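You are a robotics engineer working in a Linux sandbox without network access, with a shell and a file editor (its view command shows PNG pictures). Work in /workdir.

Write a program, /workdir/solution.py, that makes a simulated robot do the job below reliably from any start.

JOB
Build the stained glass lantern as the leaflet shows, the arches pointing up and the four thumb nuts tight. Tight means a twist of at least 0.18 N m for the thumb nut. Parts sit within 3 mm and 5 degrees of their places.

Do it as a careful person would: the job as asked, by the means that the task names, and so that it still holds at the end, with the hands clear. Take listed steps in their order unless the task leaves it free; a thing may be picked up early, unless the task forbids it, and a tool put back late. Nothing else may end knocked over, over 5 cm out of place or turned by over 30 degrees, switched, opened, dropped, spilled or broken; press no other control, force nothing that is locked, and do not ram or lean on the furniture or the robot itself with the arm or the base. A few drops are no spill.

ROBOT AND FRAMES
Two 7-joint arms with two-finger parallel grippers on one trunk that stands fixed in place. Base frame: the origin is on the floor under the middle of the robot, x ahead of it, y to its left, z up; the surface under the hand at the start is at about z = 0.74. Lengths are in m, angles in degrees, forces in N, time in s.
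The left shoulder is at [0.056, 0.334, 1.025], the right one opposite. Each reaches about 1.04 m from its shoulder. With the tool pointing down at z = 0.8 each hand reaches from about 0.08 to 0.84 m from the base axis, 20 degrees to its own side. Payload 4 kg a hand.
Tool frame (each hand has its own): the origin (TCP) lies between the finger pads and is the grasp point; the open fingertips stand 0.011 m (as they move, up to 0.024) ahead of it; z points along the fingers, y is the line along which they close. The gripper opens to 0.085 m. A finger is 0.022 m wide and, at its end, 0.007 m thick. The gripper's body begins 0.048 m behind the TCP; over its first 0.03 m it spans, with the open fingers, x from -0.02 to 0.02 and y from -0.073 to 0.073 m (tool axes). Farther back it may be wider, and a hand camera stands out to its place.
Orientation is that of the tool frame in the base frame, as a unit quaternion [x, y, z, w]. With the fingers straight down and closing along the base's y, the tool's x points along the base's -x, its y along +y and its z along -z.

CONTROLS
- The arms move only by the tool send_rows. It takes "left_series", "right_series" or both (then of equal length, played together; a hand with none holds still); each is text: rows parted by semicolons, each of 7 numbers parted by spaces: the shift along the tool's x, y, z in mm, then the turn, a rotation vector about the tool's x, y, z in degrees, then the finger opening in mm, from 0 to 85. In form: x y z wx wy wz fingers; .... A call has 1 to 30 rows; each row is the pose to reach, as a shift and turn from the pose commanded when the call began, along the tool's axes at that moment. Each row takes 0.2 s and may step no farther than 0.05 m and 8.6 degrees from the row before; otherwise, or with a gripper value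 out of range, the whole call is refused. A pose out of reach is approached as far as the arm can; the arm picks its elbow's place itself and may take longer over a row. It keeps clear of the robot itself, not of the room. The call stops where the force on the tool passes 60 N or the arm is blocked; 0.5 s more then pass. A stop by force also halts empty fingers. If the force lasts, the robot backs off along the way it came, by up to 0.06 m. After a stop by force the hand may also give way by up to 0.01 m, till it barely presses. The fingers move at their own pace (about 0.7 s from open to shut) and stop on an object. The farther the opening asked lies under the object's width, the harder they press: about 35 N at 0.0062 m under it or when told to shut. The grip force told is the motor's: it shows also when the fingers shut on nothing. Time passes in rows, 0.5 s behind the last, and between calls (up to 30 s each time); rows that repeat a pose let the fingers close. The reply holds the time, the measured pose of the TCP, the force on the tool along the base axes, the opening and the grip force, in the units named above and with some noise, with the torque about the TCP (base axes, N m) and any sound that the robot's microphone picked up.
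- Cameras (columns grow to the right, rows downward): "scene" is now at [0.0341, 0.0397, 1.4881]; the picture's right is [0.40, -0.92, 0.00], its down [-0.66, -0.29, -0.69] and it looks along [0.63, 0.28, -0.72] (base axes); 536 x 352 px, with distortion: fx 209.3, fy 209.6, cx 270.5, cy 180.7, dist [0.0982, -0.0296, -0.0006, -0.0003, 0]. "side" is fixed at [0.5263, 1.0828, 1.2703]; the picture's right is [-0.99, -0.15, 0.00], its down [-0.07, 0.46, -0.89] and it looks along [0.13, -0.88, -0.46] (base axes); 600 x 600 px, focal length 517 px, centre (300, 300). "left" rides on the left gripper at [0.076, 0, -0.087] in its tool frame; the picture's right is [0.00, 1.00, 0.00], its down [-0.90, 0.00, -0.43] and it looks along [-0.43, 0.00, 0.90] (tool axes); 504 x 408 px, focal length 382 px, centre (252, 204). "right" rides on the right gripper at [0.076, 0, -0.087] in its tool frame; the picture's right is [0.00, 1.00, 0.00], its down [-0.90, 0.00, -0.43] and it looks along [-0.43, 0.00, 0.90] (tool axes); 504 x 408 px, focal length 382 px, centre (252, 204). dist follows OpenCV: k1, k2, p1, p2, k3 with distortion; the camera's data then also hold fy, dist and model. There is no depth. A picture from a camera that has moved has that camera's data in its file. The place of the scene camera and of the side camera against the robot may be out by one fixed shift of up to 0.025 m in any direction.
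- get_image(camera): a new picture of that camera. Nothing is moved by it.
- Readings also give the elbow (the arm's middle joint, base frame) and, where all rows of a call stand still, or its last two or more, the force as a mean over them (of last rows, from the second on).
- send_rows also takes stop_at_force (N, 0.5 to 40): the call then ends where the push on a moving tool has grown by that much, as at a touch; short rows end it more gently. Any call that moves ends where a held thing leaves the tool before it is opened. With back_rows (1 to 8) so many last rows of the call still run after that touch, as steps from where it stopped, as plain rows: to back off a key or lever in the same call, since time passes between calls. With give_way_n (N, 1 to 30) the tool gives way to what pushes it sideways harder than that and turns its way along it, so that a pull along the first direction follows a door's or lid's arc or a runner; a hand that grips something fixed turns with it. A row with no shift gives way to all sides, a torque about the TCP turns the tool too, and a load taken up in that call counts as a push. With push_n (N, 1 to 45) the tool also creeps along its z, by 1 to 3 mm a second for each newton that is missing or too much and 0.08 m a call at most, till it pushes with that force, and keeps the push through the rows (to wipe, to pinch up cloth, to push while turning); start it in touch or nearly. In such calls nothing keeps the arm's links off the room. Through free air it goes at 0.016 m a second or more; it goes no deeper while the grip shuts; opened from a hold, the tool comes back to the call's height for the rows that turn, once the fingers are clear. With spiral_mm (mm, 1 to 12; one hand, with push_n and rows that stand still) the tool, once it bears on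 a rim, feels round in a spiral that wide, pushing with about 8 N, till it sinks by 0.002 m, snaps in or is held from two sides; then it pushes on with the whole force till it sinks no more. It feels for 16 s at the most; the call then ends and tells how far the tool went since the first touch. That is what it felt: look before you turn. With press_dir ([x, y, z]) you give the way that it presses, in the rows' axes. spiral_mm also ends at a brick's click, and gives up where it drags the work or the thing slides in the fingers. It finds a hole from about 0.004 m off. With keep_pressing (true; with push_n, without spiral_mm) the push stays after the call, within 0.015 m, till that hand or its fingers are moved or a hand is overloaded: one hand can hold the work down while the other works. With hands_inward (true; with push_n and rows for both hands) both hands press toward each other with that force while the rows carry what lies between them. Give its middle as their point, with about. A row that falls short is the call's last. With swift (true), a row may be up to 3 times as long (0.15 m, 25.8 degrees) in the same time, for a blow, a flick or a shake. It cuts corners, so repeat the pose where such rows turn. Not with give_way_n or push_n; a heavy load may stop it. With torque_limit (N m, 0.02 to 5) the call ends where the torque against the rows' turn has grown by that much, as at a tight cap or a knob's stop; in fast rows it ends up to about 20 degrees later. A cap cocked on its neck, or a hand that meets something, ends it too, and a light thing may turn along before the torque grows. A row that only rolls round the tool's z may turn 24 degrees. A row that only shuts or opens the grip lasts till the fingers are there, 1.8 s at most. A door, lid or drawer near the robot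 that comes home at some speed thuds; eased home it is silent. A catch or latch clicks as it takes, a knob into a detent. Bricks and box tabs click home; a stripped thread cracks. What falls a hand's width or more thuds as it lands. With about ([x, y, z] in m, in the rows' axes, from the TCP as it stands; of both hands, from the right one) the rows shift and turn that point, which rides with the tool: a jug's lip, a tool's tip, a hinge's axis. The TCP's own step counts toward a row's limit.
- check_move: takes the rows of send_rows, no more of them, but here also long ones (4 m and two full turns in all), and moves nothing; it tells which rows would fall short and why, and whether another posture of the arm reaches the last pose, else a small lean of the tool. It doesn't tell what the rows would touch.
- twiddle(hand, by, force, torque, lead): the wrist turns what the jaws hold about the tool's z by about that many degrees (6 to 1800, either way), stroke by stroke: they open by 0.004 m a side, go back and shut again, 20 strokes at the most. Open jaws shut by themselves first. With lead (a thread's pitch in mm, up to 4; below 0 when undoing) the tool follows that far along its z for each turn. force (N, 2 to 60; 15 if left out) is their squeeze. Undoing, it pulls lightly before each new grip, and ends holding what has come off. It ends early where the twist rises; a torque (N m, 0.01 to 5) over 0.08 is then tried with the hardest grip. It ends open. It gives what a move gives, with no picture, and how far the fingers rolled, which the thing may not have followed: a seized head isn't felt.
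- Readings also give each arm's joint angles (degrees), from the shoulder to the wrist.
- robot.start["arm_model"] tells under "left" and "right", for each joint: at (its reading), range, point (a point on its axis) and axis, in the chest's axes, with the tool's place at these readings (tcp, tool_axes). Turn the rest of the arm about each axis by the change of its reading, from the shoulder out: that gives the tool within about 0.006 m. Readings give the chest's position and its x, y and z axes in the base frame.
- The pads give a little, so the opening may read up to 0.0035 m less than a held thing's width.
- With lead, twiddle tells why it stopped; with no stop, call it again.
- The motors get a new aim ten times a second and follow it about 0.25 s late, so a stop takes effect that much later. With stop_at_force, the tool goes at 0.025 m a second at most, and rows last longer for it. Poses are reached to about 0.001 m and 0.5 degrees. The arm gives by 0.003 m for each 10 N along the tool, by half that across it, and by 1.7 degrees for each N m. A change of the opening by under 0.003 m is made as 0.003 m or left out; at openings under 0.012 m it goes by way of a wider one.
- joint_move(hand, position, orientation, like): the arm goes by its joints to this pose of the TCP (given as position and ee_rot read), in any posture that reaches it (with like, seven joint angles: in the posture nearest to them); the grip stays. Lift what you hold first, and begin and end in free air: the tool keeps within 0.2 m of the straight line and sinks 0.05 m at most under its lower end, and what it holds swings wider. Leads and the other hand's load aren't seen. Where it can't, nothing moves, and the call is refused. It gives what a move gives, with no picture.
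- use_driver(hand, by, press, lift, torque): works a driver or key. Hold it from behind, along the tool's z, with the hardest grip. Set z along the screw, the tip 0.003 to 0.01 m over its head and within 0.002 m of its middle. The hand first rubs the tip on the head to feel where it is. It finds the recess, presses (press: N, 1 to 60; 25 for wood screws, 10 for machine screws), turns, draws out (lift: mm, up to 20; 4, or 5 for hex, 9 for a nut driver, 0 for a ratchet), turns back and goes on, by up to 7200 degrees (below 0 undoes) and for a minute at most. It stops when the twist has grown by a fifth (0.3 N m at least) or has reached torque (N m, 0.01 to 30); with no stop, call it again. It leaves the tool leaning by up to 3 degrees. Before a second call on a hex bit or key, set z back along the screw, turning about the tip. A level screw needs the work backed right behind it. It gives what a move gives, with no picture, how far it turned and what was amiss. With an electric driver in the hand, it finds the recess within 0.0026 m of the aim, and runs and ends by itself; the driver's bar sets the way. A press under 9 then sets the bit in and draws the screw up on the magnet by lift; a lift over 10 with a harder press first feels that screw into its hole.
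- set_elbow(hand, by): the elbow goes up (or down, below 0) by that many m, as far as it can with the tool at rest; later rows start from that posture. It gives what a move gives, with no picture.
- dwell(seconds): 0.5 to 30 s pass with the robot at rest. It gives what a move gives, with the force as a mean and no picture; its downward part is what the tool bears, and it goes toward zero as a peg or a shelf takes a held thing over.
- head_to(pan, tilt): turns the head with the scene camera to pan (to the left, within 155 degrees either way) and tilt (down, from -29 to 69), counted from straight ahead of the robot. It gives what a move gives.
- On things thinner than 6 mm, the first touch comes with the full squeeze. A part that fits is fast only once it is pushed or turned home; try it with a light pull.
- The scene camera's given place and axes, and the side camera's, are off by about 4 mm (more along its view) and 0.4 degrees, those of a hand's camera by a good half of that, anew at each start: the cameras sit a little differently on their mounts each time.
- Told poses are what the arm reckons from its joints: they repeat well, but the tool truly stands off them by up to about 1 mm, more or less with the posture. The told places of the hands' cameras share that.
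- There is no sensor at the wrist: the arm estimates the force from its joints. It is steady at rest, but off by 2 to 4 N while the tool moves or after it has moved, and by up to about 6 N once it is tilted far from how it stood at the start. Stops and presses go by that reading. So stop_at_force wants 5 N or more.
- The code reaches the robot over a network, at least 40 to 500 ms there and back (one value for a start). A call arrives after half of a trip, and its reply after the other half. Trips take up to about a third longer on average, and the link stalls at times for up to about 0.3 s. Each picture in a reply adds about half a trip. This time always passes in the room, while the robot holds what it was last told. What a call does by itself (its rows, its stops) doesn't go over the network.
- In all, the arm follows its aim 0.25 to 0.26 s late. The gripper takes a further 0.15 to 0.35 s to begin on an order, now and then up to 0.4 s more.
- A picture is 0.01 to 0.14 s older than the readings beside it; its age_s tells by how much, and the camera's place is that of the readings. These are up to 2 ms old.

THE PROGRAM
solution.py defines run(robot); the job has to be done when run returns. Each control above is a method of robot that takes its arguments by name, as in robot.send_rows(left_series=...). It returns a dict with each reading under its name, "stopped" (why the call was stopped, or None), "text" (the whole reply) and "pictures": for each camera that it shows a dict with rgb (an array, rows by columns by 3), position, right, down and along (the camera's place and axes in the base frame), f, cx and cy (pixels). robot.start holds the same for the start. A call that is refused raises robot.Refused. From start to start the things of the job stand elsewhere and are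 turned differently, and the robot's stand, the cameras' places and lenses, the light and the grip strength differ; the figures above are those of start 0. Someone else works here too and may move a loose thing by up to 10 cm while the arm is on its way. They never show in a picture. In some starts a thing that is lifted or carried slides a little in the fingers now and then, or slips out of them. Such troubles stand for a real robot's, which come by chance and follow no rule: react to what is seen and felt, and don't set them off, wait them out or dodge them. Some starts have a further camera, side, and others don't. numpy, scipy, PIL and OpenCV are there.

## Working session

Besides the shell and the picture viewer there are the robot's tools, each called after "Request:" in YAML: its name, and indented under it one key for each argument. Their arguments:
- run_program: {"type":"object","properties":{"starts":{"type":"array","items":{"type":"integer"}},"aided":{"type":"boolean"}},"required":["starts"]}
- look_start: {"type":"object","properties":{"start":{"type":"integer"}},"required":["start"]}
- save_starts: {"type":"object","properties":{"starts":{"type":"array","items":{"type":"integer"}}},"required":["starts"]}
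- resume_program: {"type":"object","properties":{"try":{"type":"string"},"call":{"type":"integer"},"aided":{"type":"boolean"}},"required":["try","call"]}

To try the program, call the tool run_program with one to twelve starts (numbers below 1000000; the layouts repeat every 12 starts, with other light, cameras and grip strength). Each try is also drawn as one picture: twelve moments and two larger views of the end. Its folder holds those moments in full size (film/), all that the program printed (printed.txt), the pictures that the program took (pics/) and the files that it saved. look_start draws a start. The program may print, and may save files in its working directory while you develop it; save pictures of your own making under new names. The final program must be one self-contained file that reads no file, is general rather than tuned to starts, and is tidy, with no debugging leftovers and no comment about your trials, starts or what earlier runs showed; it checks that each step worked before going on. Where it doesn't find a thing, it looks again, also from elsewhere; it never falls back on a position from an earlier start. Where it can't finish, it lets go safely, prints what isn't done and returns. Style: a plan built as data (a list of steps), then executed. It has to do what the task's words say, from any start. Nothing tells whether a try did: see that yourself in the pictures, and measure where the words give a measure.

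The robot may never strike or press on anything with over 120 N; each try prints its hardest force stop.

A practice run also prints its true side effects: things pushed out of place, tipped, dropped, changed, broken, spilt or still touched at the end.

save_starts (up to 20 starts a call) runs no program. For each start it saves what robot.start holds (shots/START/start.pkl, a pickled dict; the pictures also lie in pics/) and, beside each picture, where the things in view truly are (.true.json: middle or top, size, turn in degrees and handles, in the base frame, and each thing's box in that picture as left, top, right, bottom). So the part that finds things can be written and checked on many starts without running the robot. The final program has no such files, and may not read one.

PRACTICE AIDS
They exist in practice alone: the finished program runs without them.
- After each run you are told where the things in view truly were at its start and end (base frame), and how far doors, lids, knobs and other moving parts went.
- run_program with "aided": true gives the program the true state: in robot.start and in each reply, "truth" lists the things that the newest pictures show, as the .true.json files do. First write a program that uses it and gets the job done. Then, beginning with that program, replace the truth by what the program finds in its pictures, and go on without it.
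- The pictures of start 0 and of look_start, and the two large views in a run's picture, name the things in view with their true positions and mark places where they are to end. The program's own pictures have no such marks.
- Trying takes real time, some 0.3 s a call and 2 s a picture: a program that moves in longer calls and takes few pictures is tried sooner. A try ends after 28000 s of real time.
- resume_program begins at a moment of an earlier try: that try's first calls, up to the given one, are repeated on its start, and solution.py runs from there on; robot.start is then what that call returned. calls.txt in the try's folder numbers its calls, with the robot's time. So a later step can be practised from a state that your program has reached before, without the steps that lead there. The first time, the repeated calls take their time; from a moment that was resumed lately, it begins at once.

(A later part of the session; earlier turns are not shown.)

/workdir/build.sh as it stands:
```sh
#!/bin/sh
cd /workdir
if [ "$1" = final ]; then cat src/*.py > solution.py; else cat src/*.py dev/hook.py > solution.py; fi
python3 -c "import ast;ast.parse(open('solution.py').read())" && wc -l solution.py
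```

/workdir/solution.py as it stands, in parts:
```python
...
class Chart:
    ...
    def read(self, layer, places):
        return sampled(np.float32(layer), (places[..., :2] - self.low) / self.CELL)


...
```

Request:
run_program:
  starts: [100,108,109,110,111,113,114,115,116,117,118,119]

```text
start 100: the program ran to its end; ended at 1548 s after 591 calls; force stops 0; side effects: none; picture: runs/025_start100/film.png
truly, at the start (base frame, m): lantern base middle [0.512, 0.059, 0.807], turned -77.0 degrees; corner post middle [0.636, -0.045, 0.801], turned -91.0 degrees; corner post middle [0.635, -0.111, 0.801], turned -91.0 degrees; corner post middle [0.702, -0.046, 0.801], turned -91.0 degrees; corner post middle [0.701, -0.112, 0.801], turned -91.0 degrees; candle middle [0.528, -0.124, 0.765], turned -164.0 degrees; blue pane middle [0.622, 0.251, 0.798], turned -68.0 degrees; red pane middle [0.526, 0.212, 0.798], turned -68.0 degrees; green pane middle [0.67, 0.271, 0.798], turned -68.0 degrees; yellow pane middle [0.574, 0.232, 0.798], turned -68.0 degrees; crown plate middle [0.794, 0.312, 0.749], turned -82.0 degrees; lantern roof middle [0.804, -0.033, 0.775], turned 109.0 degrees; thumb nut middle [0.493, -0.236, 0.754], turned 108.0 degrees; thumb nut middle [0.665, -0.179, 0.754], turned 149.0 degrees; thumb nut middle [0.63, 0.125, 0.754], turned -108.0 degrees; thumb nut middle [0.593, -0.289, 0.754], turned -15.0 degrees
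truly, at the end (base frame, m): lantern base middle [0.512, 0.059, 0.807], turned -77.0 degrees; corner post middle [0.458, 0.094, 0.808], turned -77.0 degrees; corner post middle [0.478, 0.004, 0.808], turned -167.0 degrees; corner post middle [0.568, 0.025, 0.808], turned -76.0 degrees; corner post middle [0.547, 0.115, 0.808], turned -77.0 degrees; candle middle [0.513, 0.059, 0.783], turned 163.0 degrees; blue pane middle [0.468, 0.048, 0.81], turned -77.0 degrees; red pane middle [0.523, 0.014, 0.81], turned 13.0 degrees; green pane middle [0.557, 0.069, 0.81], turned -77.0 degrees; yellow pane middle [0.503, 0.104, 0.81], turned 13.0 degrees; crown plate middle [0.513, 0.059, 0.872], turned -77.0 degrees; lantern roof middle [0.512, 0.059, 0.908], turned 116.0 degrees; thumb nut middle [0.478, 0.004, 0.881], turned 126.0 degrees; thumb nut middle [0.568, 0.025, 0.881], turned 134.0 degrees; thumb nut middle [0.457, 0.094, 0.881], turned -173.0 degrees; thumb nut middle [0.547, 0.114, 0.881], turned 9.0 degrees
Trying to mount a thumb nut: the right arm was stopped: stopped in row 9 (right hand): the held thing left the tool; the commanded pose is now the measured one.
Trying to mount a roof: the right arm was stopped: stopped in row 4 (right hand): the held thing left the tool; the commanded pose is now the measured one.
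The lantern is built.

start 108: the program ran to its end; ended at 1471 s after 564 calls; force stops 0; side effects: none; picture: runs/025_start108/film.png
truly, at the start (base frame, m): lantern base middle [0.647, 0.197, 0.807], turned -2.0 degrees; corner post middle [0.44, 0.192, 0.801], turned -74.0 degrees; corner post middle [0.458, 0.128, 0.801], turned -74.0 degrees; corner post middle [0.504, 0.21, 0.801], turned -74.0 degrees; corner post middle [0.522, 0.146, 0.801], turned -74.0 degrees; candle middle [0.838, 0.111, 0.765], turned -135.0 degrees; blue pane middle [0.739, 0.372, 0.798], turned -89.0 degrees; red pane middle [0.635, 0.37, 0.798], turned -89.0 degrees; green pane middle [0.791, 0.372, 0.798], turned -89.0 degrees; yellow pane middle [0.687, 0.371, 0.798], turned -89.0 degrees; crown plate middle [0.516, 0.487, 0.749], turned 42.0 degrees; lantern roof middle [0.43, -0.003, 0.775], turned 76.0 degrees; thumb nut middle [0.617, -0.135, 0.754], turned -166.0 degrees; thumb nut middle [0.692, -0.001, 0.754], turned -74.0 degrees; thumb nut middle [0.565, -0.113, 0.754], turned 105.0 degrees; thumb nut middle [0.567, -0.192, 0.754], turned -144.0 degrees
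truly, at the end (base frame, m): lantern base middle [0.647, 0.197, 0.807], turned -2.0 degrees; corner post middle [0.6, 0.153, 0.808], turned -92.0 degrees; corner post middle [0.692, 0.15, 0.808], turned -92.0 degrees; corner post middle [0.695, 0.242, 0.808], turned -92.0 degrees; corner post middle [0.603, 0.244, 0.808], turned -92.0 degrees; candle middle [0.648, 0.197, 0.783], turned -122.0 degrees; blue pane middle [0.646, 0.151, 0.81], turned 178.0 degrees; red pane middle [0.694, 0.196, 0.81], turned 89.0 degrees; green pane middle [0.649, 0.243, 0.81], turned 178.0 degrees; yellow pane middle [0.602, 0.199, 0.81], turned 88.0 degrees; crown plate middle [0.648, 0.197, 0.872], turned -2.0 degrees; lantern roof middle [0.648, 0.197, 0.908], turned 111.0 degrees; thumb nut middle [0.694, 0.242, 0.881], turned -136.0 degrees; thumb nut middle [0.692, 0.15, 0.881], turned -74.0 degrees; thumb nut middle [0.6, 0.153, 0.881], turned 135.0 degrees; thumb nut middle [0.603, 0.245, 0.881], turned -123.0 degrees
Trying to mount a roof: the left arm was stopped: stopped in row 5 (left hand): the held thing left the tool; the commanded pose is now the measured one.
The lantern is built.

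start 109: the program ran to its end; ended at 1557 s after 568 calls; force stops 0; side effects: none; picture: runs/025_start109/film.png
truly, at the start (base frame, m): lantern base middle [0.558, 0.102, 0.807], turned -53.0 degrees; corner post middle [0.519, -0.073, 0.801], turned -84.0 degrees; corner post middle [0.526, -0.139, 0.801], turned -84.0 degrees; corner post middle [0.585, -0.066, 0.801], turned -84.0 degrees; corner post middle [0.591, -0.132, 0.801], turned -84.0 degrees; candle middle [0.883, -0.065, 0.765], turned -90.0 degrees; blue pane middle [0.662, 0.268, 0.798], turned -91.0 degrees; red pane middle [0.558, 0.269, 0.798], turned -91.0 degrees; green pane middle [0.714, 0.267, 0.798], turned -91.0 degrees; yellow pane middle [0.61, 0.268, 0.798], turned -91.0 degrees; crown plate middle [0.586, 0.454, 0.749], turned -65.0 degrees; lantern roof middle [0.601, -0.238, 0.775], turned 71.0 degrees; thumb nut middle [0.702, -0.076, 0.754], turned -20.0 degrees; thumb nut middle [0.707, -0.248, 0.754], turned -116.0 degrees; thumb nut middle [0.698, 0.145, 0.754], turned -106.0 degrees; thumb nut middle [0.821, -0.09, 0.754], turned -29.0 degrees
truly, at the end (base frame, m): lantern base middle [0.558, 0.102, 0.807], turned -53.0 degrees; corner post middle [0.494, 0.111, 0.808], turned -53.0 degrees; corner post middle [0.623, 0.093, 0.808], turned -53.0 degrees; corner post middle [0.549, 0.037, 0.808], turned -143.0 degrees; corner post middle [0.568, 0.166, 0.808], turned -53.0 degrees; candle middle [0.559, 0.102, 0.783], turned -53.0 degrees; blue pane middle [0.521, 0.074, 0.81], turned -53.0 degrees; red pane middle [0.586, 0.065, 0.81], turned 37.0 degrees; green pane middle [0.596, 0.129, 0.81], turned -53.0 degrees; yellow pane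 middle [0.53, 0.138, 0.81], turned 37.0 degrees; crown plate middle [0.558, 0.102, 0.872], turned -143.0 degrees; lantern roof middle [0.559, 0.102, 0.908], turned 94.0 degrees; thumb nut middle [0.549, 0.037, 0.881], turned -14.0 degrees; thumb nut middle [0.623, 0.093, 0.881], turned -79.0 degrees; thumb nut middle [0.494, 0.111, 0.881], turned -129.0 degrees; thumb nut middle [0.567, 0.166, 0.881], turned 22.0 degrees
The lantern is built.

start 110: the program ran to its end; ended at 1503 s after 548 calls; force stops 0; side effects: none; picture: runs/025_start110/film.png
truly, at the start (base frame, m): lantern base middle [0.602, 0.211, 0.807], turned 10.0 degrees; corner post middle [0.54, 0.058, 0.801], turned -73.0 degrees; corner post middle [0.559, -0.005, 0.801], turned -73.0 degrees; corner post middle [0.603, 0.077, 0.801], turned -73.0 degrees; corner post middle [0.622, 0.014, 0.801], turned -73.0 degrees; candle middle [0.763, -0.012, 0.765], turned -76.0 degrees; blue pane middle [0.654, 0.367, 0.798], turned -91.0 degrees; red pane middle [0.55, 0.369, 0.798], turned -91.0 degrees; green pane middle [0.706, 0.366, 0.798], turned -91.0 degrees; yellow pane middle [0.602, 0.368, 0.798], turned -91.0 degrees; crown plate middle [0.612, 0.505, 0.749], turned 171.0 degrees; lantern roof middle [0.752, 0.189, 0.775], turned -179.0 degrees; thumb nut middle [0.742, 0.086, 0.754], turned 73.0 degrees; thumb nut middle [0.871, -0.04, 0.754], turned 23.0 degrees; thumb nut middle [0.488, 0.314, 0.754], turned -11.0 degrees; thumb nut middle [0.532, -0.181, 0.754], turned 180.0 degrees
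truly, at the end (base frame, m): lantern base middle [0.602, 0.211, 0.807], turned 10.0 degrees; corner post middle [0.565, 0.159, 0.808], turned 10.0 degrees; corner post middle [0.64, 0.265, 0.808], turned 9.0 degrees; corner post middle [0.655, 0.174, 0.808], turned -81.0 degrees; corner post middle [0.549, 0.25, 0.808], turned 9.0 degrees; candle middle [0.603, 0.212, 0.783], turned -67.0 degrees; blue pane middle [0.61, 0.166, 0.81], turned -170.0 degrees; red pane middle [0.648, 0.219, 0.81], turned 99.0 degrees; green pane middle [0.595, 0.257, 0.81], turned -170.0 degrees; yellow pane middle [0.557, 0.204, 0.81], turned 100.0 degrees; crown plate middle [0.602, 0.212, 0.872], turned 100.0 degrees; lantern roof middle [0.602, 0.212, 0.908], turned -170.0 degrees; thumb nut middle [0.64, 0.265, 0.881], turned 80.0 degrees; thumb nut middle [0.549, 0.25, 0.881], turned -10.0 degrees; thumb nut middle [0.564, 0.159, 0.881], turned -18.0 degrees; thumb nut middle [0.655, 0.174, 0.881], turned -175.0 degrees
The lantern is built.

start 111: the program ran to its end; ended at 1566 s after 594 calls; force stops 0; side effects: none; picture: runs/025_start111/film.png
truly, at the start (base frame, m): lantern base middle [0.601, 0.153, 0.807], turned -147.0 degrees; corner post middle [0.561, 0.0, 0.801], turned -104.0 degrees; corner post middle [0.545, -0.064, 0.801], turned -104.0 degrees; corner post middle [0.625, -0.015, 0.801], turned -104.0 degrees; corner post middle [0.609, -0.079, 0.801], turned -104.0 degrees; candle middle [0.914, -0.114, 0.765], turned -38.0 degrees; blue pane middle [0.703, 0.315, 0.798], turned -90.0 degrees; red pane middle [0.599, 0.315, 0.798], turned -90.0 degrees; green pane middle [0.755, 0.315, 0.798], turned -90.0 degrees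; yellow pane middle [0.651, 0.315, 0.798], turned -90.0 degrees; crown plate middle [0.545, 0.503, 0.749], turned -20.0 degrees; lantern roof middle [0.805, 0.133, 0.775], turned -171.0 degrees; thumb nut middle [0.671, -0.16, 0.754], turned -98.0 degrees; thumb nut middle [0.763, -0.001, 0.754], turned 145.0 degrees; thumb nut middle [0.724, -0.21, 0.754], turned 94.0 degrees; thumb nut middle [0.596, -0.269, 0.754], turned 161.0 degrees
truly, at the end (base frame, m): lantern base middle [0.601, 0.152, 0.807], turned -147.0 degrees; corner post middle [0.615, 0.216, 0.808], turned -57.0 degrees; corner post middle [0.538, 0.165, 0.808], turned -148.0 degrees; corner post middle [0.588, 0.088, 0.808], turned -147.0 degrees; corner post middle [0.665, 0.138, 0.808], turned -146.0 degrees; candle middle [0.602, 0.151, 0.783], turned 9.0 degrees; blue pane middle [0.577, 0.19, 0.81], turned 33.0 degrees; red pane middle [0.563, 0.127, 0.81], turned -57.0 degrees; green pane middle [0.627, 0.114, 0.81], turned 33.0 degrees; yellow pane middle [0.64, 0.177, 0.81], turned -57.0 degrees; crown plate middle [0.602, 0.152, 0.872], turned -57.0 degrees; lantern roof middle [0.601, 0.151, 0.908], turned -168.0 degrees; thumb nut middle [0.538, 0.165, 0.881], turned -90.0 degrees; thumb nut middle [0.615, 0.215, 0.881], turned -150.0 degrees; thumb nut middle [0.665, 0.138, 0.881], turned 123.0 degrees; thumb nut middle [0.588, 0.088, 0.881], turned -170.0 degrees
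Trying to find the front of the base: the base is not where it was.
Trying to mount a thumb nut: the thumb nut is not where it was.
The lantern is built.

start 113: the program ran to its end; ended at 1648 s after 596 calls; force stops 0; side effects: none; picture: runs/025_start113/film.png
truly, at the start (base frame, m): lantern base middle [0.728, 0.154, 0.807], turned 5.0 degrees; corner post middle [0.636, 0.019, 0.801], turned -81.0 degrees; corner post middle [0.646, -0.046, 0.801], turned -81.0 degrees; corner post middle [0.701, 0.029, 0.801], turned -81.0 degrees; corner post middle [0.711, -0.036, 0.801], turned -81.0 degrees; candle middle [0.561, 0.084, 0.765], turned 58.0 degrees; blue pane middle [0.718, 0.317, 0.798], turned -97.0 degrees; red pane middle [0.615, 0.329, 0.798], turned -97.0 degrees; green pane middle [0.77, 0.311, 0.798], turned -97.0 degrees; yellow pane middle [0.666, 0.323, 0.798], turned -97.0 degrees; crown plate middle [0.806, 0.481, 0.749], turned -107.0 degrees; lantern roof middle [0.881, -0.035, 0.775], turned -163.0 degrees; thumb nut middle [0.444, -0.052, 0.754], turned 3.0 degrees; thumb nut middle [0.377, -0.051, 0.754], turned -56.0 degrees; thumb nut middle [0.525, -0.144, 0.754], turned 66.0 degrees; thumb nut middle [0.453, 0.063, 0.754], turned -128.0 degrees
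truly, at the end (base frame, m): lantern base middle [0.658, 0.166, 0.807], turned 7.0 degrees; corner post middle [0.619, 0.116, 0.808], turned -83.0 degrees; corner post middle [0.71, 0.127, 0.808], turned -83.0 degrees; corner post middle [0.699, 0.218, 0.808], turned -83.0 degrees; corner post middle [0.607, 0.207, 0.808], turned -83.0 degrees; candle middle [0.659, 0.167, 0.783], turned 91.0 degrees; blue pane middle [0.664, 0.122, 0.81], turned -173.0 degrees; red pane middle [0.704, 0.172, 0.81], turned 97.0 degrees; green pane middle [0.653, 0.213, 0.81], turned -173.0 degrees; yellow pane middle [0.613, 0.162, 0.81], turned 97.0 degrees; crown plate middle [0.659, 0.166, 0.872], turned -174.0 degrees; lantern roof middle [0.659, 0.167, 0.908], turned -125.0 degrees; thumb nut middle [0.698, 0.218, 0.881], turned 44.0 degrees; thumb nut middle [0.71, 0.127, 0.881], turned -50.0 degrees; thumb nut middle [0.607, 0.207, 0.881], turned 84.0 degrees; thumb nut middle [0.618, 0.116, 0.881], turned -105.0 degrees
Trying to mount a crown plate: the left arm was stopped: stopped in row 6 (left hand): the held thing left the tool; the commanded pose is now the measured one.
Trying to mount a thumb nut: the left arm was stopped: stopped in row 5 (left hand): the held thing left the tool; the commanded pose is now the measured one.
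The lantern is built.

start 114: the program ran to its end; ended at 1614 s after 626 calls; force stops 0; side effects: none; picture: runs/025_start114/film.png
truly, at the start (base frame, m): lantern base middle [0.658, 0.055, 0.807], turned 175.0 degrees; corner post middle [0.604, -0.07, 0.801], turned -92.0 degrees; corner post middle [0.602, -0.136, 0.801], turned -92.0 degrees; corner post middle [0.67, -0.072, 0.801], turned -92.0 degrees; corner post middle [0.668, -0.138, 0.801], turned -92.0 degrees; candle middle [0.812, -0.047, 0.765], turned -27.0 degrees; blue pane middle [0.664, 0.232, 0.798], turned -87.0 degrees; red pane middle [0.56, 0.227, 0.798], turned -87.0 degrees; green pane middle [0.716, 0.234, 0.798], turned -87.0 degrees; yellow pane middle [0.612, 0.229, 0.798], turned -87.0 degrees; crown plate middle [0.847, 0.398, 0.749], turned 179.0 degrees; lantern roof middle [0.859, -0.144, 0.775], turned 167.0 degrees; thumb nut middle [0.74, -0.221, 0.754], turned -23.0 degrees; thumb nut middle [0.51, -0.134, 0.754], turned 98.0 degrees; thumb nut middle [0.993, -0.201, 0.754], turned -20.0 degrees; thumb nut middle [0.759, -0.145, 0.754], turned 60.0 degrees
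truly, at the end (base frame, m): lantern base middle [0.617, 0.067, 0.807], turned 176.0 degrees; corner post middle [0.666, 0.11, 0.808], turned -93.0 degrees; corner post middle [0.575, 0.116, 0.808], turned -94.0 degrees; corner post middle [0.568, 0.024, 0.808], turned -94.0 degrees; corner post middle [0.66, 0.018, 0.808], turned -94.0 degrees; candle middle [0.617, 0.066, 0.783], turned 10.0 degrees; blue pane middle [0.621, 0.112, 0.81], turned -4.0 degrees; red pane middle [0.572, 0.069, 0.81], turned -94.0 degrees; green pane middle [0.615, 0.021, 0.81], turned -4.0 degrees; yellow pane middle [0.663, 0.064, 0.81], turned -94.0 degrees; crown plate middle [0.617, 0.067, 0.872], turned 176.0 degrees; lantern roof middle [0.618, 0.067, 0.908], turned -167.0 degrees; thumb nut middle [0.574, 0.116, 0.881], turned 33.0 degrees; thumb nut middle [0.666, 0.109, 0.881], turned 96.0 degrees; thumb nut middle [0.66, 0.018, 0.881], turned 23.0 degrees; thumb nut middle [0.568, 0.024, 0.881], turned 75.0 degrees
Trying to mount a candle: the candle is not where it was.
Trying to mount a thumb nut: the fingers missed the thumb nut.
The lantern is built.

start 115: the program ran to its end; ended at 1666 s after 596 calls; force stops 0; side effects: none; picture: runs/025_start115/film.png
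truly, at the start (base frame, m): lantern base middle [0.675, 0.168, 0.807], turned -87.0 degrees; corner post middle [0.621, 0.025, 0.801], turned -107.0 degrees; corner post middle [0.602, -0.038, 0.801], turned -107.0 degrees; corner post middle [0.684, 0.006, 0.801], turned -107.0 degrees; corner post middle [0.665, -0.057, 0.801], turned -107.0 degrees; candle middle [0.774, -0.032, 0.765], turned 148.0 degrees; blue pane middle [0.683, 0.336, 0.798], turned -80.0 degrees; red pane middle [0.581, 0.318, 0.798], turned -80.0 degrees; green pane middle [0.734, 0.345, 0.798], turned -80.0 degrees; yellow pane middle [0.632, 0.327, 0.798], turned -80.0 degrees; crown plate middle [0.743, 0.524, 0.749], turned -131.0 degrees; lantern roof middle [0.826, 0.168, 0.775], turned -18.0 degrees; thumb nut middle [0.544, 0.214, 0.754], turned 13.0 degrees; thumb nut middle [0.572, -0.121, 0.754], turned -103.0 degrees; thumb nut middle [0.537, -0.059, 0.754], turned -64.0 degrees; thumb nut middle [0.457, 0.092, 0.754], turned -146.0 degrees
truly, at the end (base frame, m): lantern base middle [0.653, 0.167, 0.807], turned -87.0 degrees; corner post middle [0.605, 0.21, 0.808], turned -87.0 degrees; corner post middle [0.611, 0.118, 0.808], turned -87.0 degrees; corner post middle [0.702, 0.124, 0.808], turned -86.0 degrees; corner post middle [0.697, 0.216, 0.808], turned -86.0 degrees; candle middle [0.653, 0.167, 0.783], turned 104.0 degrees; blue pane middle [0.609, 0.164, 0.81], turned -87.0 degrees; red pane middle [0.657, 0.121, 0.81], turned 3.0 degrees; green pane middle [0.7, 0.17, 0.81], turned -87.0 degrees; yellow pane middle [0.652, 0.212, 0.81], turned 3.0 degrees; crown plate middle [0.654, 0.167, 0.872], turned -176.0 degrees; lantern roof middle [0.654, 0.167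, 0.908], turned -15.0 degrees; thumb nut middle [0.697, 0.216, 0.881], turned 155.0 degrees; thumb nut middle [0.702, 0.124, 0.881], turned -81.0 degrees; thumb nut middle [0.61, 0.119, 0.881], turned -40.0 degrees; thumb nut middle [0.605, 0.211, 0.881], turned -142.0 degrees
Trying to mount a thumb nut: the left arm was stopped: stopped in row 5 (left hand): the held thing left the tool; the commanded pose is now the measured one.
The lantern is built.

start 116: the program ran to its end; ended at 1654 s after 569 calls; force stops 0; side effects: none; picture: runs/025_start116/film.png
truly, at the start (base frame, m): lantern base middle [0.652, 0.002, 0.807], turned 164.0 degrees; corner post middle [0.613, -0.126, 0.801], turned -88.0 degrees; corner post middle [0.615, -0.192, 0.801], turned -88.0 degrees; corner post middle [0.679, -0.124, 0.801], turned -88.0 degrees; corner post middle [0.68, -0.19, 0.801], turned -88.0 degrees; candle middle [0.745, -0.14, 0.765], turned 20.0 degrees; blue pane middle [0.718, 0.158, 0.798], turned -88.0 degrees; red pane middle [0.614, 0.154, 0.798], turned -88.0 degrees; green pane middle [0.77, 0.16, 0.798], turned -88.0 degrees; yellow pane middle [0.666, 0.156, 0.798], turned -88.0 degrees; crown plate middle [0.74, 0.341, 0.749], turned -86.0 degrees; lantern roof middle [0.719, -0.341, 0.775], turned -172.0 degrees; thumb nut middle [0.489, 0.075, 0.754], turned -96.0 degrees; thumb nut middle [0.434, -0.228, 0.754], turned -64.0 degrees; thumb nut middle [0.905, -0.303, 0.754], turned 98.0 degrees; thumb nut middle [0.51, -0.187, 0.754], turned 126.0 degrees
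truly, at the end (base frame, m): lantern base middle [0.587, 0.006, 0.807], turned 163.0 degrees; corner post middle [0.644, 0.036, 0.808], turned -107.0 degrees; corner post middle [0.556, 0.064, 0.808], turned -17.0 degrees; corner post middle [0.529, -0.024, 0.808], turned -17.0 degrees; corner post middle [0.617, -0.052, 0.808], turned -106.0 degrees; candle middle [0.587, 0.006, 0.783], turned 93.0 degrees; blue pane middle [0.6, 0.05, 0.81], turned -17.0 degrees; red pane middle [0.543, 0.02, 0.81], turned -107.0 degrees; green pane middle [0.572, -0.038, 0.81], turned -18.0 degrees; yellow pane middle [0.63, -0.007, 0.81], turned -107.0 degrees; crown plate middle [0.587, 0.005, 0.872], turned -107.0 degrees; lantern roof middle [0.586, 0.006, 0.908], turned -144.0 degrees; thumb nut middle [0.529, -0.025, 0.881], turned -125.0 degrees; thumb nut middle [0.644, 0.036, 0.881], turned -35.0 degrees; thumb nut middle [0.617, -0.052, 0.881], turned 170.0 degrees; thumb nut middle [0.556, 0.063, 0.881], turned 169.0 degrees
The lantern is built.

start 117: the program ran to its end; ended at 1405 s after 510 calls; force stops 0; side effects: none; picture: runs/025_start117/film.png
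truly, at the start (base frame, m): lantern base middle [0.596, 0.057, 0.807], turned -89.0 degrees; corner post middle [0.441, -0.079, 0.801], turned -94.0 degrees; corner post middle [0.437, -0.145, 0.801], turned -94.0 degrees; corner post middle [0.507, -0.084, 0.801], turned -94.0 degrees; corner post middle [0.502, -0.149, 0.801], turned -94.0 degrees; candle middle [0.727, -0.162, 0.765], turned 49.0 degrees; blue pane middle [0.702, 0.219, 0.798], turned -92.0 degrees; red pane middle [0.598, 0.223, 0.798], turned -92.0 degrees; green pane middle [0.754, 0.217, 0.798], turned -92.0 degrees; yellow pane middle [0.65, 0.221, 0.798], turned -92.0 degrees; crown plate middle [0.424, 0.259, 0.749], turned -114.0 degrees; lantern roof middle [0.678, -0.287, 0.775], turned -49.0 degrees; thumb nut middle [0.81, -0.088, 0.754], turned 167.0 degrees; thumb nut middle [0.487, -0.22, 0.754], turned -119.0 degrees; thumb nut middle [0.669, -0.068, 0.754], turned 134.0 degrees; thumb nut middle [0.649, -0.13, 0.754], turned -122.0 degrees
truly, at the end (base frame, m): lantern base middle [0.596, 0.058, 0.807], turned -89.0 degrees; corner post middle [0.55, 0.103, 0.808], turned -90.0 degrees; corner post middle [0.551, 0.012, 0.808], turned -89.0 degrees; corner post middle [0.643, 0.013, 0.808], turned -90.0 degrees; corner post middle [0.642, 0.104, 0.808], turned -89.0 degrees; candle middle [0.596, 0.058, 0.783], turned 125.0 degrees; blue pane middle [0.551, 0.057, 0.81], turned -89.0 degrees; red pane middle [0.598, 0.012, 0.81], turned 1.0 degrees; green pane middle [0.643, 0.058, 0.81], turned -89.0 degrees; yellow pane middle [0.596, 0.103, 0.81], turned 1.0 degrees; crown plate middle [0.596, 0.058, 0.872], turned -90.0 degrees; lantern roof middle [0.596, 0.059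, 0.908], turned -19.0 degrees; thumb nut middle [0.642, 0.104, 0.881], turned -105.0 degrees; thumb nut middle [0.55, 0.103, 0.881], turned -147.0 degrees; thumb nut middle [0.551, 0.011, 0.881], turned -151.0 degrees; thumb nut middle [0.643, 0.012, 0.881], turned 162.0 degrees
The lantern is built.

start 118: the program ran to its end; ended at 1612 s after 584 calls; force stops 0; side effects: none; picture: runs/025_start118/film.png
truly, at the start (base frame, m): lantern base middle [0.548, 0.075, 0.807], turned 93.0 degrees; corner post middle [0.516, -0.066, 0.801], turned -111.0 degrees; corner post middle [0.492, -0.128, 0.801], turned -111.0 degrees; corner post middle [0.577, -0.09, 0.801], turned -111.0 degrees; corner post middle [0.553, -0.152, 0.801], turned -111.0 degrees; candle middle [0.705, -0.071, 0.765], turned 178.0 degrees; blue pane middle [0.653, 0.215, 0.798], turned -90.0 degrees; red pane middle [0.549, 0.215, 0.798], turned -90.0 degrees; green pane middle [0.705, 0.215, 0.798], turned -90.0 degrees; yellow pane middle [0.601, 0.215, 0.798], turned -90.0 degrees; crown plate middle [0.546, 0.413, 0.749], turned -156.0 degrees; lantern roof middle [0.821, 0.011, 0.775], turned -64.0 degrees; thumb nut middle [0.708, -0.244, 0.754], turned -61.0 degrees; thumb nut middle [0.58, -0.292, 0.754], turned 143.0 degrees; thumb nut middle [0.882, -0.123, 0.754], turned 153.0 degrees; thumb nut middle [0.694, 0.027, 0.754], turned 66.0 degrees
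truly, at the end (base frame, m): lantern base middle [0.548, 0.075, 0.807], turned 93.0 degrees; corner post middle [0.596, 0.031, 0.808], turned -87.0 degrees; corner post middle [0.592, 0.123, 0.808], turned -87.0 degrees; corner post middle [0.5, 0.119, 0.808], turned -87.0 degrees; corner post middle [0.504, 0.027, 0.808], turned -87.0 degrees; candle middle [0.548, 0.074, 0.783], turned 168.0 degrees; blue pane middle [0.594, 0.077, 0.81], turned -87.0 degrees; red pane middle [0.545, 0.121, 0.81], turned 2.0 degrees; green pane middle [0.502, 0.073, 0.81], turned -87.0 degrees; yellow pane middle [0.55, 0.028, 0.81], turned 3.0 degrees; crown plate middle [0.548, 0.074, 0.872], turned -177.0 degrees; lantern roof middle [0.547, 0.075, 0.908], turned -62.0 degrees; thumb nut middle [0.499, 0.119, 0.881], turned -84.0 degrees; thumb nut middle [0.591, 0.123, 0.881], turned 177.0 degrees; thumb nut middle [0.504, 0.027, 0.881], turned -159.0 degrees; thumb nut middle [0.596, 0.031, 0.881], turned 67.0 degrees
Trying to mount a crown plate: the fingers missed the crown plate.
The lantern is built.

start 119: the program ran to its end; ended at 1729 s after 626 calls; force stops 0; side effects: none; picture: runs/025_start119/film.png
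truly, at the start (base frame, m): lantern base middle [0.652, 0.144, 0.807], turned -75.0 degrees; corner post middle [0.564, -0.017, 0.801], turned -94.0 degrees; corner post middle [0.56, -0.083, 0.801], turned -94.0 degrees; corner post middle [0.63, -0.021, 0.801], turned -94.0 degrees; corner post middle [0.626, -0.087, 0.801], turned -94.0 degrees; candle middle [0.526, -0.164, 0.765], turned -106.0 degrees; blue pane middle [0.666, 0.324, 0.798], turned -86.0 degrees; red pane middle [0.562, 0.317, 0.798], turned -86.0 degrees; green pane middle [0.717, 0.328, 0.798], turned -86.0 degrees; yellow pane middle [0.614, 0.321, 0.798], turned -86.0 degrees; crown plate middle [0.503, 0.483, 0.749], turned -3.0 degrees; lantern roof middle [0.805, 0.019, 0.775], turned 160.0 degrees; thumb nut middle [0.905, -0.057, 0.754], turned 24.0 degrees; thumb nut middle [0.498, 0.1, 0.754], turned 31.0 degrees; thumb nut middle [0.659, -0.151, 0.754], turned 108.0 degrees; thumb nut middle [0.741, -0.148, 0.754], turned 15.0 degrees
truly, at the end (base frame, m): lantern base middle [0.652, 0.144, 0.807], turned -75.0 degrees; corner post middle [0.597, 0.176, 0.808], turned -75.0 degrees; corner post middle [0.62, 0.087, 0.808], turned -75.0 degrees; corner post middle [0.709, 0.111, 0.808], turned -75.0 degrees; corner post middle [0.686, 0.2, 0.808], turned -75.0 degrees; candle middle [0.654, 0.143, 0.783], turned -62.0 degrees; blue pane middle [0.609, 0.132, 0.81], turned -76.0 degrees; red pane middle [0.664, 0.099, 0.81], turned 15.0 degrees; green pane middle [0.698, 0.155, 0.81], turned -75.0 degrees; yellow pane middle [0.642, 0.189, 0.81], turned 15.0 degrees; crown plate middle [0.653, 0.144, 0.872], turned -75.0 degrees; lantern roof middle [0.653, 0.144, 0.908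], turned 174.0 degrees; thumb nut middle [0.685, 0.2, 0.881], turned 123.0 degrees; thumb nut middle [0.597, 0.176, 0.881], turned 35.0 degrees; thumb nut middle [0.62, 0.088, 0.881], turned 173.0 degrees; thumb nut middle [0.709, 0.111, 0.881], turned 54.0 degrees
The lantern is built.
```

```bash
cd /workdir; grep -B14 -A12 '^!!' runs/025_start111/log.txt | cut -c1-200 | head -40; echo; grep -B4 -A8 '^!!' runs/025_start118/log.txt | cut -c1-200; ./build.sh final; awk 'length>120{print FILENAME": "FNR": "length}' solution.py; python3 - <<'EOF'
import ast,re,collections
s=open('solution.py').read(); t=ast.parse(s)
names=set()
for n in ast.walk(t):
    if isinstance(n,(ast.FunctionDef,ast.ClassDef)): names.add(n.name)
    if isinstance(n,ast.Name) and isinstance(n.ctx,ast.Store): names.add(n.id)
    if isinstance(n,ast.Attribute) and isinstance(n.ctx,ast.Store): names.add(n.attr)
    if isinstance(n,ast.arg): names.add(n.arg)
    if isinstance(n,ast.alias): names.add(n.asname or n.name)
print([n for n in names if len(re.findall(r'\b'+n+r'\b',s))<2])
EOF
python3 -m pyflakes solution.py 2>&1 | head -3
```

```text
* survey | call 0 v 0 t 0.0
   seek ('base', np.True_, array([599.91, 149.26, 740.  ,   0.  ,   0.  ,  32.69]))
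   seek ('pane rack', np.True_, array([676.88, 311.88, 740.  ,  -0.  ,  -0.  ,  89.69]))
   seek ('post holder', np.True_, array([586.76, -38.92, 740.  ,   0.  ,  -0.  , -14.18]))
   seek ('crown plate', np.True_, array([543.83, 500.51, 740.  ,   0.  ,   0.  , -19.93]))
   seek ('roof', np.True_, array([804.18, 129.81, 740.  ,   0.  ,   0.  ,  -0.  ]))
   seek ('candle', np.True_, array([ 917.69, -113.54,  740.  ,   -0.  ,    0.  ,    0.  ]))
   seek ('thumb nut', np.True_, array([ 671.92, -159.19,  740.  ,    0.  ,    0.  ,    0.  ]))
   seek ('thumb nut', np.True_, array([ 726.05, -209.24,  740.  ,   -0.  ,   -0.  ,    0.  ]))
   seek ('thumb nut', np.True_, array([ 598.18, -269.18,  740.  ,    0.  ,    0.  ,    0.  ]))
   seek ('thumb nut', np.True_, array([761.27,  -5.08, 740.  ,   0.  ,   0.  ,  -0.  ]))
* bring_base_within_reach | call 19 v 12 t 18.2
* study_base | call 19 v 12 t 18.2
   fit v12 base 0.45 n 925 d [ 3.51  2.1  -1.33  0.    0.    0.21] at [603.42 151.36 738.67   0.     0.    32.91]
!! TROUBLE in study_base : the base is not where it was | call 23 v 13
* free_hands | call 23 v 13 t 47.7
* find_again base | call 23 v 13 t 47.7
   seek ('base', np.True_, array([596.53, 154.1 , 740.  ,   0.  ,   0.  ,  32.72]))
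* study_base | call 33 v 18 t 65.8
   fit v18 base 0.89 n 924 d [ 3.35  2.73 -1.15  0.    0.   -0.07] at [599.88 156.82 738.85   0.     0.    32.65]
   fit v19 base 0.90 n 939 d [-2.63 -2.8  -1.17 -0.    0.   -0.01] at [597.26 154.02 738.83   0.     0.    32.64]
   fit v20 base 0.95 n 986 d [ 1.5  -3.68 -0.95 -0.    0.    0.06] at [598.76 150.35 739.05  -0.     0.    32.7 ]
   fit v21 base 0.94 n 935 d [ 4.01  0.09 -1.58 -0.   -0.   -0.  ] at [602.76 150.44 738.42  -0.     0.    32.7 ]
   fit v22 base 0.87 n 935 d [ 1.21  4.03 -1.31  0.   -0.   -0.11] at [603.97 154.47 738.69  -0.     0.    32.59]
   calib [-1.89 -0.26 -1.48 -0.02 -0.31 -0.09]
   face_front (np.True_, array([ 600.73,  153.54,  739.97,    0.  ,    0.  , -147.3 ]))
* study_rack | call 44 v 23 t 93.4
--
   fit v94 base 0.79 n 1526 d [ 0.19 -0.12  0.72  0.   -0.   -0.2 ] at [ 601.16  152.92  740.1     0.     -0.   -147.27]
   fit v94 base 0.78 n 1528 d [ 0.01 -0.01  0.1   0.   -0.   -0.01] at [ 601.16  152.91  740.1     0.     -0.   -147.28]
   fit v95 crown plate 1.00 n 457 d [0.96 4.52 0.48 0.   0.   0.03] at [544.79 505.03 740.48   0.     0.   -19.91]
   fit v96 crown plate 0.94 n 452 d [ 0.27 -0.22  0.38  0.    0.   -0.  ] at [545.06 504.81 740.38   0.     0.   -19.91]
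   take ('left', 'tilt 0 roll 6 bend 41 spare 220 gap 56.8', array([-0.6,  1.4,  3.2]), array([-22.4,  47.4,  -4.2,  91.3,   4.8,  41.7,  -9. ]), 'call', 288)
   fit v97 crown plate 0.91 n 362 d [-0.1   0.1   0.11  0.1   0.27 -0.11] at [600.06 152.99 897.32  -0.16   0.13 -57.03]
   see_load ('slide', array([ 0.18,  0.1 , -0.28,  0.26, -0.12,  0.11]))
   align (array([ 0.01,  0.35, -0.33, -0.05,  0.25, -0.07]), 'spare 133', array([-0.8, -0.6, -2.2]), 'call', 296)
   lower ('15.7 went 14.80', 'F', array([-0.7, -0.9,  0.1]), '')
   fit v100 base 0.85 n 620 d [-0.32  0.47 -0.73  0.    0.    0.06] at [ 600.85  153.37  739.27    0.      0.   -147.22]
   fit v100 crown plate 0.87 n 439 d [ 0.06 -0.02 -0.31  0.23  0.45 -0.  ] at [ 600.91  153.35  861.96    0.23    0.45 -147.22]
* mount thumb nut | call 301 v 101 t 612.6

   fit v91 base 0.83 n 1579 d [ 0.16  0.01 -0.21  0.    0.   -0.08] at [546.51  75.1  739.54   0.     0.    92.66]
   fit v91 base 0.83 n 1579 d [ 0.    0.   -0.44  0.    0.    0.  ] at [546.51  75.1  739.56   0.     0.    92.66]
   fit v92 crown plate 0.97 n 415 d [-0.08 -1.29 -0.23 -0.    0.   -0.01] at [545.19 413.14 739.77  -0.     0.    24.51]
   fit v93 crown plate 0.88 n 408 d [-0.02  0.06 -0.1  -0.    0.   -0.03] at [545.17 413.19 739.9   -0.     0.    24.48]
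!! TROUBLE in take : the fingers missed the crown plate | call 274 v 94
* free_hands | call 274 v 94 t 596.0
* find_again crown plate | call 276 v 94 t 599.7
   tell_top_from_bottom ('crown plate', 0)
   search ('crown plate', True, 'v94-98', 'mid', array([609.51, 354.29, 749.  ]), 'lean 0 low 0.0', 'in', 'crown plate', '')
   tell_top_from_bottom ('crown plate', 0)
   search ('crown plate', True, 'v99-103', 'mid', array([609.5 , 354.42, 749.  ]), 'lean 0 low 0.0', 'in', 'crown plate', '')
* mount crown plate | call 296 v 104 t 648.1
* sight_rods left  | call 296 v 104 t 648.1
1979 solution.py
solution.py: 347: 126
solution.py: 451: 122
solution.py: 452: 122
solution.py: 582: 122
solution.py: 633: 122
solution.py: 647: 121
solution.py: 1160: 126
solution.py: 1360: 122
solution.py: 1380: 126
solution.py: 1402: 126
solution.py: 1414: 122
solution.py: 1612: 122
solution.py: 1653: 121
solution.py: 1792: 126
solution.py: 1831: 125
['run', '__add__']
python3.13: No module named pyflakes
```

```bash
cd /workdir && ls && cat build.sh && wc -l src/*.py solution.py && awk 'length>120{print FILENAME": "FNR": "length}' src/*.py
```

```text
build.sh
dev
pics
runs
shots
solution.py
src
src_013
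src_014
src_016
src_021
src_022
src_024
src_025
start0
tr.py
v
#!/bin/sh
cd /workdir
if [ "$1" = final ]; then cat src/*.py > solution.py; else cat src/*.py dev/hook.py > solution.py; fi
python3 -c "import ast;ast.parse(open('solution.py').read())" && wc -l solution.py
   104 src/a_head.py
   230 src/b_shapes.py
   430 src/c_vision.py
   218 src/d_arm.py
   190 src/e_bench.py
   246 src/e_holds.py
   497 src/f_skills.py
    64 src/g_plan.py
  1979 solution.py
  3958 total
src/c_vision.py: 13: 126
src/c_vision.py: 117: 122
src/c_vision.py: 118: 122
src/c_vision.py: 248: 122
src/c_vision.py: 299: 122
src/c_vision.py: 313: 121
src/e_bench.py: 178: 126
src/e_holds.py: 188: 122
src/e_holds.py: 208: 126
src/e_holds.py: 230: 126
src/e_holds.py: 242: 122
src/f_skills.py: 194: 122
src/f_skills.py: 235: 121
src/f_skills.py: 374: 126
src/f_skills.py: 413: 125
```

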